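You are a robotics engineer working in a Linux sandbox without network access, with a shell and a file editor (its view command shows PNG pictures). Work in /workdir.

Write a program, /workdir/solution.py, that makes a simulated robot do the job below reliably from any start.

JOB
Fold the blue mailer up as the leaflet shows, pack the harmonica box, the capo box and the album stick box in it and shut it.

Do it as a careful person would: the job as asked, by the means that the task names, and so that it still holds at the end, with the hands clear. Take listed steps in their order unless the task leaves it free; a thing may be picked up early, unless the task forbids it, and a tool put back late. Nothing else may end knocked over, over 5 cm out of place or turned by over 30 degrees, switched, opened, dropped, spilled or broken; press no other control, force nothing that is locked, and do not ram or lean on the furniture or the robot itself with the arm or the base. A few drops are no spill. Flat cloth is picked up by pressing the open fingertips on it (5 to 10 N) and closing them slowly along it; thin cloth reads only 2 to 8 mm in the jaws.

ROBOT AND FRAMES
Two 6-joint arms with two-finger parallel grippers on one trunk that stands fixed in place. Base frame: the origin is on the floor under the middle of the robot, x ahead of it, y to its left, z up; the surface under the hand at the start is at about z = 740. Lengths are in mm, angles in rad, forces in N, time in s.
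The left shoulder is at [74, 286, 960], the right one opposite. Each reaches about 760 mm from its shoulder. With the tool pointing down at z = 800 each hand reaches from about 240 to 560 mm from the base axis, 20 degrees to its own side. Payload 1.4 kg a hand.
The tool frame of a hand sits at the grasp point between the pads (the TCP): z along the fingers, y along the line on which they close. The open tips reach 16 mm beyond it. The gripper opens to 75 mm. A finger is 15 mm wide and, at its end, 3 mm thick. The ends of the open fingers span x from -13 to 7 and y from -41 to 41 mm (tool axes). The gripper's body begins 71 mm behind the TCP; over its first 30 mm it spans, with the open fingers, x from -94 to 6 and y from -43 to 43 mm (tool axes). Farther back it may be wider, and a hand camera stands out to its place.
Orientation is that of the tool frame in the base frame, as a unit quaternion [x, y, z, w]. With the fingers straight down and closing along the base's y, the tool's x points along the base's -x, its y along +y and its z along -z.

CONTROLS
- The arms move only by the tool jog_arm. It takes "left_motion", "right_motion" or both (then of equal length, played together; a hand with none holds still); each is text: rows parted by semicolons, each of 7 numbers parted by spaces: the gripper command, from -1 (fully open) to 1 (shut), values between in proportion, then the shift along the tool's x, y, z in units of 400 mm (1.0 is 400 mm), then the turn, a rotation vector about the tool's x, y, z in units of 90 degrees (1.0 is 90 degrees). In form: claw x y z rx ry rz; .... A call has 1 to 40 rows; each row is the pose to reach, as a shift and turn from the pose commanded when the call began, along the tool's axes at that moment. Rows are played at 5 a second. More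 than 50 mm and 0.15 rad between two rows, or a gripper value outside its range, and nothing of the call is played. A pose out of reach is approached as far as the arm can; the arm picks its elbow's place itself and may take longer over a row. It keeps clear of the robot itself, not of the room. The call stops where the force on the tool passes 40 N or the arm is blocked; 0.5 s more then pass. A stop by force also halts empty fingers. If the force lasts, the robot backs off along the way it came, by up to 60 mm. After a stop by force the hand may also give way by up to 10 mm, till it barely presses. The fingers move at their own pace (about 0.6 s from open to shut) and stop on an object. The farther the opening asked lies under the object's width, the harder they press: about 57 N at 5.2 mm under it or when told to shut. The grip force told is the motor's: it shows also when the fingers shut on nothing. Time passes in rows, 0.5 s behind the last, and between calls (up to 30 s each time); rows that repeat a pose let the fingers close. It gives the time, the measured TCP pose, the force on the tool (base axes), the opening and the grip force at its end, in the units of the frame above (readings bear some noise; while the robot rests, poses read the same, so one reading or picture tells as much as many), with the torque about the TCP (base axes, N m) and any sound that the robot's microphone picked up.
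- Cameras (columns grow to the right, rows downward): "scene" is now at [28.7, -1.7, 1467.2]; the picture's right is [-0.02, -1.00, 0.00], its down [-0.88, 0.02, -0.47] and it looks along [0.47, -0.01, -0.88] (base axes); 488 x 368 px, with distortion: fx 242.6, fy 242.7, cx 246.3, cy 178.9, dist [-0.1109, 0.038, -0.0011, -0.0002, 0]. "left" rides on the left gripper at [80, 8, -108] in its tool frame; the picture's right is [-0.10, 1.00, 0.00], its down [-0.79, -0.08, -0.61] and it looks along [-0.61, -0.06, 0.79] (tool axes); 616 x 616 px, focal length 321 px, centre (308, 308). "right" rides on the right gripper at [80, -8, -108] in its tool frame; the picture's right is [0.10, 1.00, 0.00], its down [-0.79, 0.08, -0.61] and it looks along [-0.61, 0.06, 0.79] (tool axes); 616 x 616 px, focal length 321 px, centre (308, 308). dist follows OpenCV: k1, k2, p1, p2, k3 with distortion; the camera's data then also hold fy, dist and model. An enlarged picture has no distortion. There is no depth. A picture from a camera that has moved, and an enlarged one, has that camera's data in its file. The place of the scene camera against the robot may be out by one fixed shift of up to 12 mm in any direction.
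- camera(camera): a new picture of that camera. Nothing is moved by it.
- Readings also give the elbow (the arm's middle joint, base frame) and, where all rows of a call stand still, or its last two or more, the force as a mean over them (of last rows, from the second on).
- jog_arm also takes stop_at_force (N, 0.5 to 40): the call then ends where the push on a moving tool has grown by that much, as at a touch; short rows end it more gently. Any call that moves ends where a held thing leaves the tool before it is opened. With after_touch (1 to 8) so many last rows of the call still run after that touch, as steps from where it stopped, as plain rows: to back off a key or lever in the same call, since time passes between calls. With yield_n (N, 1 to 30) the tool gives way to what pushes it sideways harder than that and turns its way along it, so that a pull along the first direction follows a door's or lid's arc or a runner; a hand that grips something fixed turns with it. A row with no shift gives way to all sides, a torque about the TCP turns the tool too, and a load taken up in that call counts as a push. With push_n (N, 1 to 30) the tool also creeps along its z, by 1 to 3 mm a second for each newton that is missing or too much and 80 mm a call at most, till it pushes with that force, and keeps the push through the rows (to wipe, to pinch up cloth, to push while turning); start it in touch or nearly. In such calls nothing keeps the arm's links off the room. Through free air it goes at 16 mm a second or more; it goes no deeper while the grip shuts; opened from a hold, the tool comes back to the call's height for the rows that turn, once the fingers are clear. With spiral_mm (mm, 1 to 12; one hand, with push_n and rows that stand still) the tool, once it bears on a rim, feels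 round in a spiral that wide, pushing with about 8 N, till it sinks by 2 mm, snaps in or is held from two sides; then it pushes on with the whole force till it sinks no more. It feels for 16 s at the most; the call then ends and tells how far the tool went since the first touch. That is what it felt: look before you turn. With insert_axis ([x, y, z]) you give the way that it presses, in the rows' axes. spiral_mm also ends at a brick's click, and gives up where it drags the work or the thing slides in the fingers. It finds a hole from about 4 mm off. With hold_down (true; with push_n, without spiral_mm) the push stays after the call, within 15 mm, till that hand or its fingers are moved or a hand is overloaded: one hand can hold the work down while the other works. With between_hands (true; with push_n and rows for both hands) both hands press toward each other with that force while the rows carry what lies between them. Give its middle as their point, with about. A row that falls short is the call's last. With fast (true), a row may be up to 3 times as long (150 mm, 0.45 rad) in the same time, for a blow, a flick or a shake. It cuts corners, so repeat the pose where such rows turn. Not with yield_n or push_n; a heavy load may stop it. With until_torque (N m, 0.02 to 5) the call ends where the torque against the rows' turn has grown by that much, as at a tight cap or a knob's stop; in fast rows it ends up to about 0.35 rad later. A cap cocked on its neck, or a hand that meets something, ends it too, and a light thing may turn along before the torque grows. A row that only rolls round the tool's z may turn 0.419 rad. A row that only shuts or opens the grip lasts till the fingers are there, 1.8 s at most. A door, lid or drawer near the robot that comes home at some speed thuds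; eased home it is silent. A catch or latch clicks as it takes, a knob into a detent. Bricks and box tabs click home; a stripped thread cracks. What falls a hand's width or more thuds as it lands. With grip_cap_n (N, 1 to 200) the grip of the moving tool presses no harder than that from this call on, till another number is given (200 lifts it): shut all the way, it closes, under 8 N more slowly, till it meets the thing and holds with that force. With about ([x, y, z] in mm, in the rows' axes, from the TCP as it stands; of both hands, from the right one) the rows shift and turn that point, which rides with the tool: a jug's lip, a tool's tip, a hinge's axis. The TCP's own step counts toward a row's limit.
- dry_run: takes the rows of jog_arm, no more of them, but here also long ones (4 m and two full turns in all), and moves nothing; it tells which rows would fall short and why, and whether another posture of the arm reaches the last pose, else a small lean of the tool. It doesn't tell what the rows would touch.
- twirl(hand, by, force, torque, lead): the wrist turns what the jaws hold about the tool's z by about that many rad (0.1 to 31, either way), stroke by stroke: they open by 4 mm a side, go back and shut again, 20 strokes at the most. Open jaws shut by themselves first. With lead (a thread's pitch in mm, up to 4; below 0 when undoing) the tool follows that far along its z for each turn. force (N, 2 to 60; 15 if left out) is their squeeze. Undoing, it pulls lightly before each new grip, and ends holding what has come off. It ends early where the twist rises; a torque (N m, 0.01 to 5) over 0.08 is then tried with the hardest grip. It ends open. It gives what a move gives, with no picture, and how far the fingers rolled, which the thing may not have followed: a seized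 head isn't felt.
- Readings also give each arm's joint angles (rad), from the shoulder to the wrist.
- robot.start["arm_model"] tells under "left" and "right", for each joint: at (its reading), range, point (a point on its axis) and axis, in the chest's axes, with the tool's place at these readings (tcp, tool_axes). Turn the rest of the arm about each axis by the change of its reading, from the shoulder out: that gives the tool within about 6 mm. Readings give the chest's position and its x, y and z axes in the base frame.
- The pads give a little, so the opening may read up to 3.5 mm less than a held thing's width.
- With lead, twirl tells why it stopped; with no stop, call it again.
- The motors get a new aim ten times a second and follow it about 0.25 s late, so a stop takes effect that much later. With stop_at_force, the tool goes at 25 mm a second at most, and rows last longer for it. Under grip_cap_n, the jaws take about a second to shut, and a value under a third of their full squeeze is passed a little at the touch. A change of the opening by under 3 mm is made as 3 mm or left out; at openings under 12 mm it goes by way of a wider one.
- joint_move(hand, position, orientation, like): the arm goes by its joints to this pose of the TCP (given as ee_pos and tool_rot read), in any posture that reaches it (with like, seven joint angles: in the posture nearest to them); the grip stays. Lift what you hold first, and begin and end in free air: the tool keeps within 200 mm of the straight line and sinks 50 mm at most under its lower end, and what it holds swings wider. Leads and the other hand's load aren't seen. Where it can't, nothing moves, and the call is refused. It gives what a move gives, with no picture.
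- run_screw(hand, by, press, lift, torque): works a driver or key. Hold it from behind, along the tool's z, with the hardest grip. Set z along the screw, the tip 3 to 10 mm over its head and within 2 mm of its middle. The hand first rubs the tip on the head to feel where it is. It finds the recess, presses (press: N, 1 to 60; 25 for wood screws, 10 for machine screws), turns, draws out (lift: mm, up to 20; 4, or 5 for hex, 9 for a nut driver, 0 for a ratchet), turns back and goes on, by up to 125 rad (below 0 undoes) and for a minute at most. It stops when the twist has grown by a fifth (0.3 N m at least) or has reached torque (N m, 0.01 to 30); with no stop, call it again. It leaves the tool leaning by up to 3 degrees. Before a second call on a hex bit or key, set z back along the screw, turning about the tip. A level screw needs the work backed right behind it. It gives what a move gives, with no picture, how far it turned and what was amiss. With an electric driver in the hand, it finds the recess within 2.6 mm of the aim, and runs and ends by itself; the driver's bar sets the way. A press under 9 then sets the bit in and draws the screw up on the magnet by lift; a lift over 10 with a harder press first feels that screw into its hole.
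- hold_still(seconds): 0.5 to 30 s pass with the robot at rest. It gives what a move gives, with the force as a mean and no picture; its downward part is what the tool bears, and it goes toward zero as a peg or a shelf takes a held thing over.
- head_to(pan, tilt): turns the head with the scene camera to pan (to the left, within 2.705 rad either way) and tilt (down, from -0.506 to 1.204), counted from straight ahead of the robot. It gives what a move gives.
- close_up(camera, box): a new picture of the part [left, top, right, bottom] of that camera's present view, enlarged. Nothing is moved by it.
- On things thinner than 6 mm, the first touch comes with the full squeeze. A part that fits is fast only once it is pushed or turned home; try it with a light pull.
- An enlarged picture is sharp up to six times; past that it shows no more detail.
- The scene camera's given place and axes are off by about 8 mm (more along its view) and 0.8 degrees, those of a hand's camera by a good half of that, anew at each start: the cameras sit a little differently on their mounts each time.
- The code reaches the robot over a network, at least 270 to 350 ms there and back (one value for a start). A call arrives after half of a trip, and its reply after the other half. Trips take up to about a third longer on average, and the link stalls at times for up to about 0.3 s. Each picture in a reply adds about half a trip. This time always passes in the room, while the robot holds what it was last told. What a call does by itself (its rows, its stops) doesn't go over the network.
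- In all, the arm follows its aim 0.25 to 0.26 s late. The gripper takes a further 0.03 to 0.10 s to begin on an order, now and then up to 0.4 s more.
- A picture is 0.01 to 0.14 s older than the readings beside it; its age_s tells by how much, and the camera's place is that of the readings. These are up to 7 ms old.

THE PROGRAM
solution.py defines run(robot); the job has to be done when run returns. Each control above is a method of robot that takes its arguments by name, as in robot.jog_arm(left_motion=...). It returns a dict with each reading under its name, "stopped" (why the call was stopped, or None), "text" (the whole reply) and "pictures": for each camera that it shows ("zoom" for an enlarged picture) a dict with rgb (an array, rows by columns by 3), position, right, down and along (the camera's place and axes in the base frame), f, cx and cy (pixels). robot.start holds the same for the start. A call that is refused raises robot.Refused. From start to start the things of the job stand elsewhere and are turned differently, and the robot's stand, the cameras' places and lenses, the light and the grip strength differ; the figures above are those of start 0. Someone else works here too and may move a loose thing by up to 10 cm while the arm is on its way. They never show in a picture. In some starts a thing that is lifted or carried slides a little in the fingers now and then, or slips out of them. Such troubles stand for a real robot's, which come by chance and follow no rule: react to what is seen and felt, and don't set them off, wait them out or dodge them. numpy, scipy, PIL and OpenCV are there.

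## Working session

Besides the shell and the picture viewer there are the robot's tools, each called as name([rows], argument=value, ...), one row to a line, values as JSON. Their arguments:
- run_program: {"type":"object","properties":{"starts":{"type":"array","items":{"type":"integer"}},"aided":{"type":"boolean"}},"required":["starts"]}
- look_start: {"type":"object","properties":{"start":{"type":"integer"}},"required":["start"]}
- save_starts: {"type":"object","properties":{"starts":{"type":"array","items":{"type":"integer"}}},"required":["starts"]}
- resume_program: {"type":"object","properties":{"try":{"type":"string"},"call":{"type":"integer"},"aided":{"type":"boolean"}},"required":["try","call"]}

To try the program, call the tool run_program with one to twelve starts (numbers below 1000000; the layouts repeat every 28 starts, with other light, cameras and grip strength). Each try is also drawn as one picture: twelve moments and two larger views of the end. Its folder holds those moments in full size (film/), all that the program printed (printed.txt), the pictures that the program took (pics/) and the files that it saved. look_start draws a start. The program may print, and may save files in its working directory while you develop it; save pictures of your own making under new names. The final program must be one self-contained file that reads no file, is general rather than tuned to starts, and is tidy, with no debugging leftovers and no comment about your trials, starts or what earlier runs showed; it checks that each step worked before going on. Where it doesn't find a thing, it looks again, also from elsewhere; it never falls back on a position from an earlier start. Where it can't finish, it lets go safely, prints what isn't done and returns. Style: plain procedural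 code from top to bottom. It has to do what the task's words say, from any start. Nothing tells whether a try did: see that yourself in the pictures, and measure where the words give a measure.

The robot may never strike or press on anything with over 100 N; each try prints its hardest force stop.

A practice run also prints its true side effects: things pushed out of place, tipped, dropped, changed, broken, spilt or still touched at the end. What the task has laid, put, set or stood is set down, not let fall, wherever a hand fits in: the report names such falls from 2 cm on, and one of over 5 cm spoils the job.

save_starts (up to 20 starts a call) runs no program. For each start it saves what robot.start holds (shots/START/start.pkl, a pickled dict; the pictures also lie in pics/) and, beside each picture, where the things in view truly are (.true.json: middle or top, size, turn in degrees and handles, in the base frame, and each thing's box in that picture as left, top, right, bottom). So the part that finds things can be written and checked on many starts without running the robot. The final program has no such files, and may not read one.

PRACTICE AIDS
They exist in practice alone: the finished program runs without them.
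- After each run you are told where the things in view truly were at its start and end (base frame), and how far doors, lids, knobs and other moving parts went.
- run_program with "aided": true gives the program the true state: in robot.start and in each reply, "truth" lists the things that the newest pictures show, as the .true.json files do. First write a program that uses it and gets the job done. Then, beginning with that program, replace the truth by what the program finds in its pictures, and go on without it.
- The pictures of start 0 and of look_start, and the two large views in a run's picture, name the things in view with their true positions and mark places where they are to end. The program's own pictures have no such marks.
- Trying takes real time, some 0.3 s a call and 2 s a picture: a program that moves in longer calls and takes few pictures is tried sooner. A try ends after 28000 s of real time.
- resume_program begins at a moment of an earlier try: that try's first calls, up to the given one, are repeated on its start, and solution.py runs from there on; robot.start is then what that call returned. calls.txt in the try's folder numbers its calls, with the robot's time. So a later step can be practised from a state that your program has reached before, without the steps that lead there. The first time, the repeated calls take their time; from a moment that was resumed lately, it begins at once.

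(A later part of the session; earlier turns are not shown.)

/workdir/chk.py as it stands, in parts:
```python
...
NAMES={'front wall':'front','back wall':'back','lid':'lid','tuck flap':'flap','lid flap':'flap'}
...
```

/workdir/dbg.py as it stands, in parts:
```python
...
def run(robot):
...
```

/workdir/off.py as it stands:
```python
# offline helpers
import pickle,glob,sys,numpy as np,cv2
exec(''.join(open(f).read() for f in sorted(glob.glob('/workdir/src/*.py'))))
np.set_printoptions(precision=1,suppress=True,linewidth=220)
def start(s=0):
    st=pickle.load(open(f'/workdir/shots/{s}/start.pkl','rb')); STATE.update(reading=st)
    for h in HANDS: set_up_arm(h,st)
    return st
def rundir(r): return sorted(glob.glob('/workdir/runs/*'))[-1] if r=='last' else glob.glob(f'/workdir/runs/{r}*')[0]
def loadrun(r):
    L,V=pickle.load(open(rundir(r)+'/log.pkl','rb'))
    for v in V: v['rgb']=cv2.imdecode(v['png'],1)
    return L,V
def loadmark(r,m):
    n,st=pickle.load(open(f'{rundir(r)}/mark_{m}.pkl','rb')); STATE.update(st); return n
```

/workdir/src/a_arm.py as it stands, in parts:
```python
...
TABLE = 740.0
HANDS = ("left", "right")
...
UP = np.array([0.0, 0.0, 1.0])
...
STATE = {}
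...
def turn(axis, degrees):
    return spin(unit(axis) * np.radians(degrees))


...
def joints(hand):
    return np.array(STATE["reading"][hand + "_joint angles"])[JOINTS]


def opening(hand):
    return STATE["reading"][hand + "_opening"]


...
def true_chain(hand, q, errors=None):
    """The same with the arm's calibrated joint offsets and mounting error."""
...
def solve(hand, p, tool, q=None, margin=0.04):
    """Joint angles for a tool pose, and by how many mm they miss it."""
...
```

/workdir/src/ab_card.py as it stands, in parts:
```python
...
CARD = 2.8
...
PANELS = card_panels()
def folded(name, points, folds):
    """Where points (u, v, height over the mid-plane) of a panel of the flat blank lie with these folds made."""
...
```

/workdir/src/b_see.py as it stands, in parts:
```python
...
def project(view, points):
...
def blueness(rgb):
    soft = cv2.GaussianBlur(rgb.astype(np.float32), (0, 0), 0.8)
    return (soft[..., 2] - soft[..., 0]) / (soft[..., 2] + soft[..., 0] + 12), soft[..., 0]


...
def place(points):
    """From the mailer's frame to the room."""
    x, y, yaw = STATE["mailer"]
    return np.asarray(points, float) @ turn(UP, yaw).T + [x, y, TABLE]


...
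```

View /workdir/tmp/m.png

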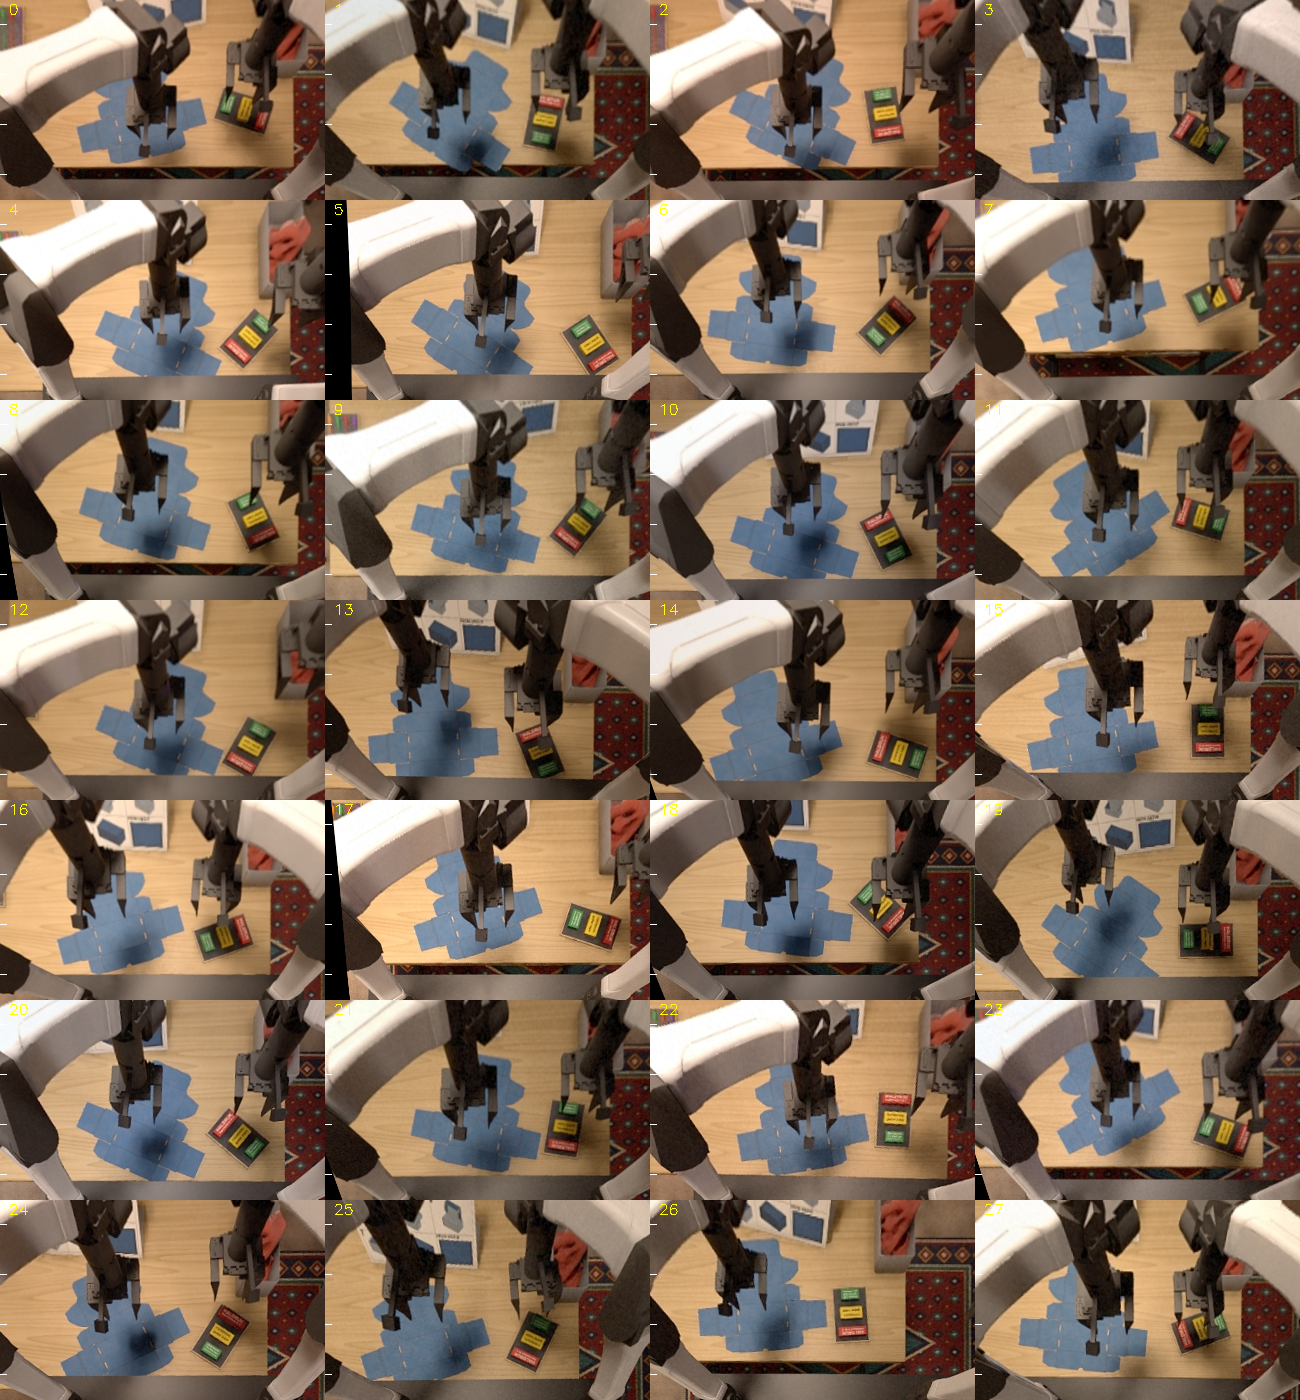

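```bash
cd /workdir && cat > src/bb_look.py <<'E'


# ---------------------------------------------------------------- seeing how far the mailer is folded

def cut_edges(name):
    """For each edge of a panel's outline, whether it is cut and not a crease."""
    outline = np.array(PANELS[name][3], float)
    cut = np.ones(len(outline), bool)
    for other, (parent, crease, out, _) in PANELS.items():
        if parent is not None and name in (parent, other):
            on = np.abs((outline - crease) @ out) < 2.8
            cut &= ~(on & np.roll(on, -1))
    return cut


CUT = {name: cut_edges(name) for name in PANELS}
FACES = {name: np.array([[(u, v, h) for u, v in panel[3]] for h in (-CARD / 2, CARD / 2)]) for name, panel in PANELS.items()}


def fixed_point(pixels):
    return np.round(np.clip(pixels - 0.5, -2000, 2000) * 16).astype(np.int32)


def paint(view, folds):
    """How blue the picture would be with the mailer at its pose and these folds."""
    drawn = []
    for name in PANELS:
        side = name.split()[0]
        if (name.endswith("ear") and folds.get(side + " top", 0) > 80
                or (name.endswith("wing") or name == "flap") and folds.get("lid", 0) > 80):
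            continue
        faces = place(folded(name, FACES[name], folds))
        far = np.linalg.norm(faces.mean(1) - view["at"], axis=1)
        drawn.append((far[0] + 500 * (faces[..., 2].max() < TABLE + 8), name, faces, far.argmin()))
    image = np.zeros(view["rgb"].shape[:2], np.uint8)
    for _, name, faces, near in sorted(drawn, key=lambda entry: -entry[0]):
        corners = fixed_point(project(view, faces.reshape(-1, 3))).reshape(2, -1, 2)
        for k, cut in enumerate(CUT[name]):
            quad = corners[[0, 0, 1, 1], np.array([k, k + 1, k + 1, k]) % len(CUT[name])]
            cv2.fillConvexPoly(image, quad, 30 if cut else 255, cv2.LINE_AA, 4)
        cv2.fillConvexPoly(image, corners[near], 255, cv2.LINE_AA, 4)
    return image.astype(np.float32) / 255


def arm_balls(hand, q, grip):
    """Centres and radii of balls that cover an arm from its shoulder to the fingertips."""
    p, tool, points, directions = true_chain(hand, q)
    wrist = p + tool @ [-44, 0, -166]
    rods = [(points[1], points[2], 45), (points[2], points[3], 50), (points[3], wrist, 36),
            (wrist, wrist + 70 * directions[4], 36), (wrist, p + tool @ [-44, 0, -100], 34)]
    for s in (-1, 1):
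        tip = [1, s * (grip / 2 + 1), 12]
        rods += [(p + tool @ a, p + tool @ b, r) for a, b, r in (
            (tip, [0, s * (grip / 2 + 14), -62], 9), (tip, [-70, s * (grip / 2 + 12), -62], 9),
            ([-22, s * (grip / 2 + 8), -36], [-30, s * (grip / 2 + 10), -62], 18),
            ([-10, s * 32, -79], [-80, s * 32, -79], 22))]
    rods += [(p + tool @ [0, 0, -128], p + tool @ [80, 0, -128], 10), (p + tool @ [92, -6, -125], p + tool @ [92, 6, -125], 22)]
    balls = [(*(a + (b - a) * share), r) for a, b, r in rods
             for share in np.linspace(0, 1, 2 + int(np.linalg.norm(b - a) / r))]
    return np.array(balls)[:, :3], np.array(balls)[:, 3]


def clear_of_arms(view):
    """1 where the picture shows neither an arm nor other blue things, else 0."""
    size = view["rgb"].shape[1::-1]
    rays = np.dstack([*np.meshgrid(*((np.arange(n) + 0.5 - view[c]) / view["f"] for n, c in zip(size, ("cx", "cy")))),
                      np.ones(size[::-1])])
    pixels = project(STATE["scene"], view["at"] + rays.reshape(-1, 3) @ view["axes"].T).reshape(*size[::-1], 2)
    mask = cv2.remap(STATE["plain"], pixels.astype(np.float32) - 0.5, None, cv2.INTER_NEAREST)
    for hand in HANDS:
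        centres, radii = arm_balls(hand, joints(hand), opening(hand))
        depths = (centres - view["at"]) @ view["axes"][:, 2]
        for pixel, radius, depth in zip(fixed_point(project(view, centres)), radii, depths):
            cv2.circle(mask, pixel.tolist(), int(16 * (radius + 7) * view["f"] / max(depth, 100)), 0, -1, shift=4)
    return mask.astype(np.float32)


def card_likeness(view):
    low, high = STATE["tones"]
    return np.clip((blueness(view["rgb"])[0] - low) / (high - low), 0, 1)


def fit_mailer(view, ranges, slack):
    """Fit the pose and the folds named in `ranges` to a picture; gives the mismatch in mm along the outline.

    Each range is (lowest, highest) angle to be tried; `slack` is how many mm the pose may be off.
    """
    seen, weight = card_likeness(view), clear_of_arms(view)
    folds, names = STATE["folds"], list(ranges)
    scale = view["f"] / np.linalg.norm(place([0, 0, 0]) - view["at"])
    start = np.r_[STATE["mailer"], [folds.get(name, 0.0) for name in names]]

    def gaps(values, blur):
        STATE["mailer"] = values[:3]
        folds.update(zip(names, values[3:]))
        return cv2.GaussianBlur((paint(view, folds) - seen) * weight, (0, 0), blur * scale)[::2, ::2].ravel()

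    def refine(values, blurs):
        steps = np.r_[0.7, 0.7, 0.4, np.ones(len(names))]
        spread = np.r_[slack, slack, slack / 2, [(high - low) / 2 + 2 for low, high in ranges.values()]]
        for blur in blurs:
            gap = gaps(values, blur)
            slopes = np.array([(gaps(values + d, blur) - gaps(values - d, blur)) / (2 * d.sum()) for d in np.diag(steps)])
            prior = 0.3 / spread ** 2
            values = values - np.linalg.solve(slopes @ slopes.T + np.diag(prior), slopes @ gap + prior * (values - start))
        return values

    def scan(values, blur):
        for k, (low, high) in enumerate(ranges.values(), 3):
            trials = np.tile(values, (2 + int((high - low) / 3), 1))
            trials[:, k] = np.linspace(low, high, len(trials))
            values = min([values, *trials], key=lambda trial: (gaps(trial, blur) ** 2).sum())
            start[k] = values[k]
        return values

    values = refine(scan(start.copy(), 3), (max(slack / 3, 3), max(slack / 5, 2.5), 2))
    values = refine(scan(values, 1.5), (1.5, 1, 1))
    gaps(values, 1)
    model = paint(view, folds)
    rim = cv2.morphologyEx(model, cv2.MORPH_GRADIENT, np.ones((3, 3))) * weight
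    wrong = cv2.erode((np.abs(model - seen) > 0.6) * weight, np.ones((3, 3)))
    return 2 * wrong.sum() / (rim.sum() + 1) / scale
E
cat > tv.py <<'E'
# vision test on stored views: tv.py run...
from off import *
import off,time
from chk import NAMES
G=off.__dict__
start(0); loadmark('049','box')
t0,m0=STATE['true0']
STATE['plain']=np.ones((368,488),np.uint8); STATE['tones']=(-0.25,0.12)
rng=np.random.default_rng(0); ims=[]
BASE={'050':{f'{s} {n}':90 for s in HANDS for n in ('inner','top','outer','front ear','back ear')}}
BASE['051']=BASE['049']=BASE['050']
for r in sys.argv[1:]:
    L,V=loadrun(r); LL={l[0]:l for l in L}
    for v in V:
        if 'hand' in v or v['n'] not in LL: continue
        folds=dict(BASE.get(r,{})); folds.update(v['folds']); mm=None
        for n,name,a,tr,m in L:
            if n>v['n']: break
            for t in tr or []:
                if 'now' in t and t['name'][12:] in NAMES: folds[NAMES[t['name'][12:]]]=t['now']
                if t['name']=='blue mailer': mm=np.array([*t['centre'][:2],t['yaw']])
        d=turn(UP,m0[2]-t0[2])[:2,:2]@(mm[:2]-t0[:2]); true=np.r_[m0[:2]+d,m0[2]+mm[2]-t0[2]]
        a=LL[v['n']][2]; G['joints']=lambda h:a[h][0]; G['opening']=lambda h:a[h][3]
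        names=[k for k in PANELS if abs(folds.get(k,0))>5 and not k.endswith('top') and not (k.split()[0] in HANDS and folds.get(k.split()[0]+' top',0)>80 and 'wing' not in k)]
        STATE['mailer']=true+rng.normal(size=3)*[5,5,2]; STATE['folds']={k:x+(rng.normal()*8 if k in names else 0) for k,x in folds.items()}
        t=time.time(); q=fit_mailer(v,{k:(max(0,folds[k]-40),folds[k]+20) for k in names},12)
        print(r,v['n'],'%.1fs q=%.2f'%(time.time()-t,q),STATE['mailer']-true,' '.join(f"{''.join(w[0] for w in k.split()) if ' ' in k else k}={folds[k]:.0f}{STATE['folds'][k]-folds[k]:+.1f}" for k in names))
        m=paint(v,STATE['folds']); s=card_likeness(v); w=clear_of_arms(v)
        ims.append(np.hstack([(255*(v['rgb']/255.)**0.7),np.dstack([m*255,s*255,s*w*160+(1-w)*255])]).astype('uint8'))
ims=ims[:8]
while len(ims)%2: ims.append(ims[0]*0)
cv2.imwrite('tmp/m.png',cv2.resize(np.vstack([np.hstack(ims[i:i+2]) for i in range(0,len(ims),2)]),None,fx=0.8,fy=0.8,interpolation=cv2.INTER_AREA)[...,::-1])
E
python3 tv.py 029 034 046 050
```

```text
029 132 0.7s q=3.53 [-2.9 -2.9 -0.9] front=15+4.7 back=132-0.5 li=16-0.2 lw=27-2.1 ri=16+21.0
029 138 0.7s q=1.45 [-0.3 -0.5 -0.2] front=15+2.8 back=141+0.0 lbe=-9-1.5 li=16+7.0 lw=27-2.3 ri=16-2.2
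029 142 0.6s q=1.43 [-0.4  0.5  0.1] front=15+0.5 back=83-0.6 li=17-1.6 lw=27+0.8 ri=16-0.8
034 219 0.9s q=0.38 [ 3.2  0.2 -0.3] front=84-2.0 back=67+2.3 li=17+4.3 lw=26-1.7 rbe=133+0.0 ri=22-8.1
034 237 1.1s q=0.39 [ 3.9 -3.1 -0.5] front=78-2.4 back=67-9.0 li=17+6.3 lw=26+12.1 rfe=137-42.0 rbe=78+10.8 ri=22-1.0
034 239 1.0s q=0.30 [ 3.1  1.1 -0.4] front=78-2.6 back=67-1.3 li=17-32.0 lw=26-9.7 rfe=81-3.2 rbe=78+0.4 ri=22-5.5
046 295 1.1s q=0.12 [ 2.2  3.2 -0.3] front=91-2.9 back=82+0.5 lw=26-20.6 rfe=88-53.7 rbe=84-18.6 ro=51-2.3 ri=75+10.2
050 442 0.7s q=0.09 [ 4.7  0.2 -0.1] front=89-3.9 back=91+1.5 flap=56-2.4 lw=96+2.4 rw=86+1.2
```

View /workdir/tmp/m.png

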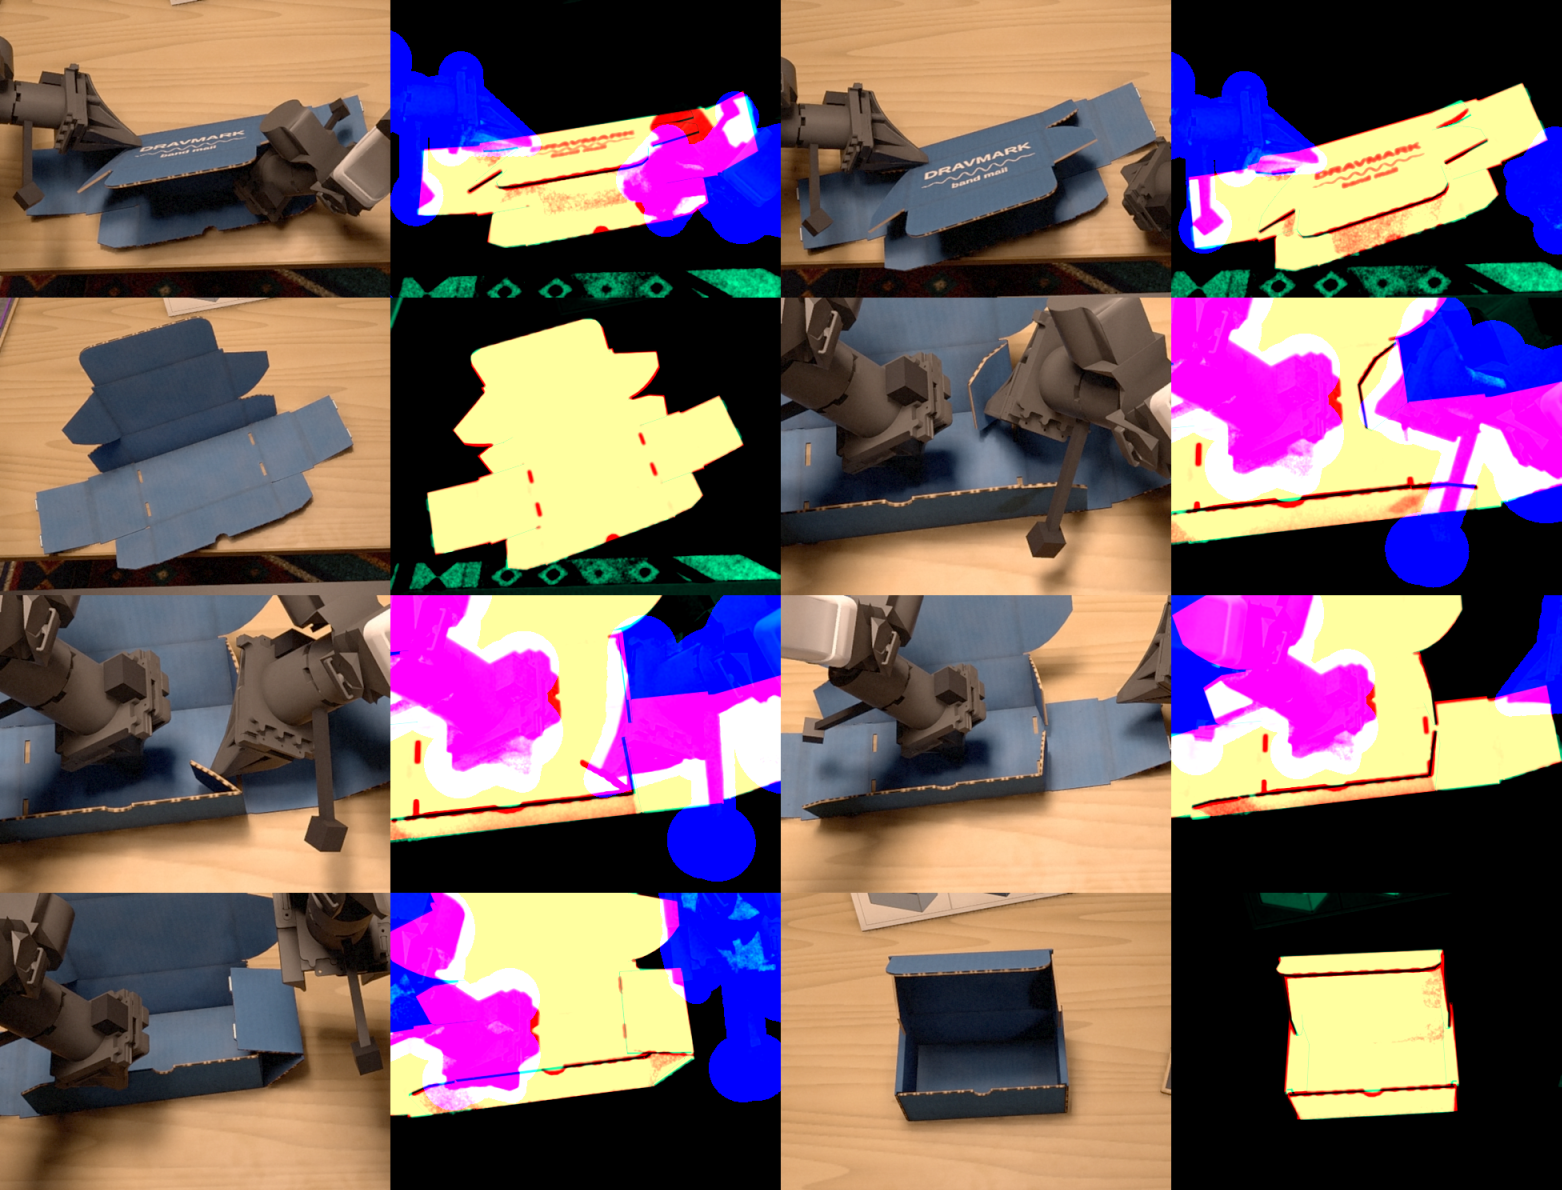

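```bash
cd /workdir && ls -la . src old && wc -l src/*.py old/*.py
```

```text
.:
total 156
drwxr-xr-x  9 agent agent  4096 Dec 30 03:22 .
drwxr-xr-x 22 root  root   4096 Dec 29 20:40 ..
-rw-r--r--  1 agent agent   589 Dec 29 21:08 build.py
-rw-r--r--  1 agent agent  6642 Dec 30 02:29 chk.py
-rw-r--r--  1 agent agent  5763 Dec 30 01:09 dbg.py
-rw-r--r--  1 agent agent  1641 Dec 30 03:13 e.py
-rw-r--r--  1 agent agent  2637 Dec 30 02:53 mock.py
-rw-r--r--  1 agent agent  1158 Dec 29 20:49 mont.py
-rw-r--r--  1 agent agent   146 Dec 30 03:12 o.sh
-rw-r--r--  1 agent agent   711 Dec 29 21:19 off.py
drwxr-xr-x  2 agent agent  4096 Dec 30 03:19 old
drwxr-xr-x  2 agent agent  4096 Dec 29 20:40 pics
-rw-r--r--  1 agent agent  1259 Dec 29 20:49 rect.py
drwxr-xr-x 52 agent agent  4096 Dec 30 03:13 runs
drwxr-xr-x 30 agent agent  4096 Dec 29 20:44 shots
-rw-r--r--  1 agent agent 47255 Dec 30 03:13 solution.py
drwxr-xr-x  2 agent agent  4096 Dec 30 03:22 src
drwxr-xr-x  3 agent agent  4096 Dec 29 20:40 start0
-rw-r--r--  1 agent agent   443 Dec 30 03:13 t.py
-rw-r--r--  1 agent agent   697 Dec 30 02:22 t2.py
-rw-r--r--  1 agent agent  1545 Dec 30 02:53 t3.py
drwxr-xr-x  2 agent agent  4096 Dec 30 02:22 tmp
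-rw-r--r--  1 agent agent  2097 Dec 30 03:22 tv.py

old:
total 160
drwxr-xr-x 2 agent agent  4096 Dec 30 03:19 .
drwxr-xr-x 9 agent agent  4096 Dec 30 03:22 ..
-rw-r--r-- 1 agent agent  1174 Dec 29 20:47 e1.py
-rw-r--r-- 1 agent agent  1381 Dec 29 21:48 e10.py
-rw-r--r-- 1 agent agent  1821 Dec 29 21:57 e11.py
-rw-r--r-- 1 agent agent   361 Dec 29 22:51 e12.py
-rw-r--r-- 1 agent agent  1124 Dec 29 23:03 e13.py
-rw-r--r-- 1 agent agent  1007 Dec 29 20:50 e2.py
-rw-r--r-- 1 agent agent  1517 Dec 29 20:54 e3.py
-rw-r--r-- 1 agent agent  1292 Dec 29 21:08 e4.py
-rw-r--r-- 1 agent agent   940 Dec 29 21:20 e5.py
-rw-r--r-- 1 agent agent  2076 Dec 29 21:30 e6.py
-rw-r--r-- 1 agent agent  1763 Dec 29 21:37 e7.py
-rw-r--r-- 1 agent agent  1036 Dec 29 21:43 e8.py
-rw-r--r-- 1 agent agent  1031 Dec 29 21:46 e9.py
-rw-r--r-- 1 agent agent  1039 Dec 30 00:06 e_back.py
-rw-r--r-- 1 agent agent  1641 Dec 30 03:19 e_close051.py
-rw-r--r-- 1 agent agent  1152 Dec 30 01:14 e_ear.py
-rw-r--r-- 1 agent agent  3656 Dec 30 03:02 e_left049.py
-rw-r--r-- 1 agent agent  2699 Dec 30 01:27 e_side036.py
-rw-r--r-- 1 agent agent  2903 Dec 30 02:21 e_side044.py
-rw-r--r-- 1 agent agent  2482 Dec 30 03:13 e_wing050.py
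-rw-r--r-- 1 agent agent  1152 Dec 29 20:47 geo.py
-rw-r--r-- 1 agent agent  1939 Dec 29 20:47 kin.py
-rw-r--r-- 1 agent agent  6922 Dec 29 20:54 lib0.py
-rw-r--r-- 1 agent agent 46117 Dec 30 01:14 sol033.py
-rw-r--r-- 1 agent agent  2987 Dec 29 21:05 t2.py
-rw-r--r-- 1 agent agent  3073 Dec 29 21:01 vis0.py

src:
total 56
drwxr-xr-x 2 agent agent  4096 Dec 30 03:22 .
drwxr-xr-x 9 agent agent  4096 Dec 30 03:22 ..
-rw-r--r-- 1 agent agent 13826 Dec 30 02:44 a_arm.py
-rw-r--r-- 1 agent agent  2567 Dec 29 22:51 ab_card.py
-rw-r--r-- 1 agent agent 12205 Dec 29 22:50 b_see.py
-rw-r--r-- 1 agent agent  6147 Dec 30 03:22 bb_look.py
-rw-r--r-- 1 agent agent  6743 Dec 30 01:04 c_hands.py
   336 src/a_arm.py
    51 src/ab_card.py
   265 src/b_see.py
   122 src/bb_look.py
   149 src/c_hands.py
    25 old/e1.py
    22 old/e10.py
    37 old/e11.py
     6 old/e12.py
    19 old/e13.py
    22 old/e2.py
    32 old/e3.py
    24 old/e4.py
    15 old/e5.py
    30 old/e6.py
    31 old/e7.py
    20 old/e8.py
    20 old/e9.py
    17 old/e_back.py
    28 old/e_close051.py
    23 old/e_ear.py
    64 old/e_left049.py
    45 old/e_side036.py
    51 old/e_side044.py
    45 old/e_wing050.py
    23 old/geo.py
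    43 old/kin.py
   134 old/lib0.py
   921 old/sol033.py
    52 old/t2.py
    53 old/vis0.py
  2725 total
```

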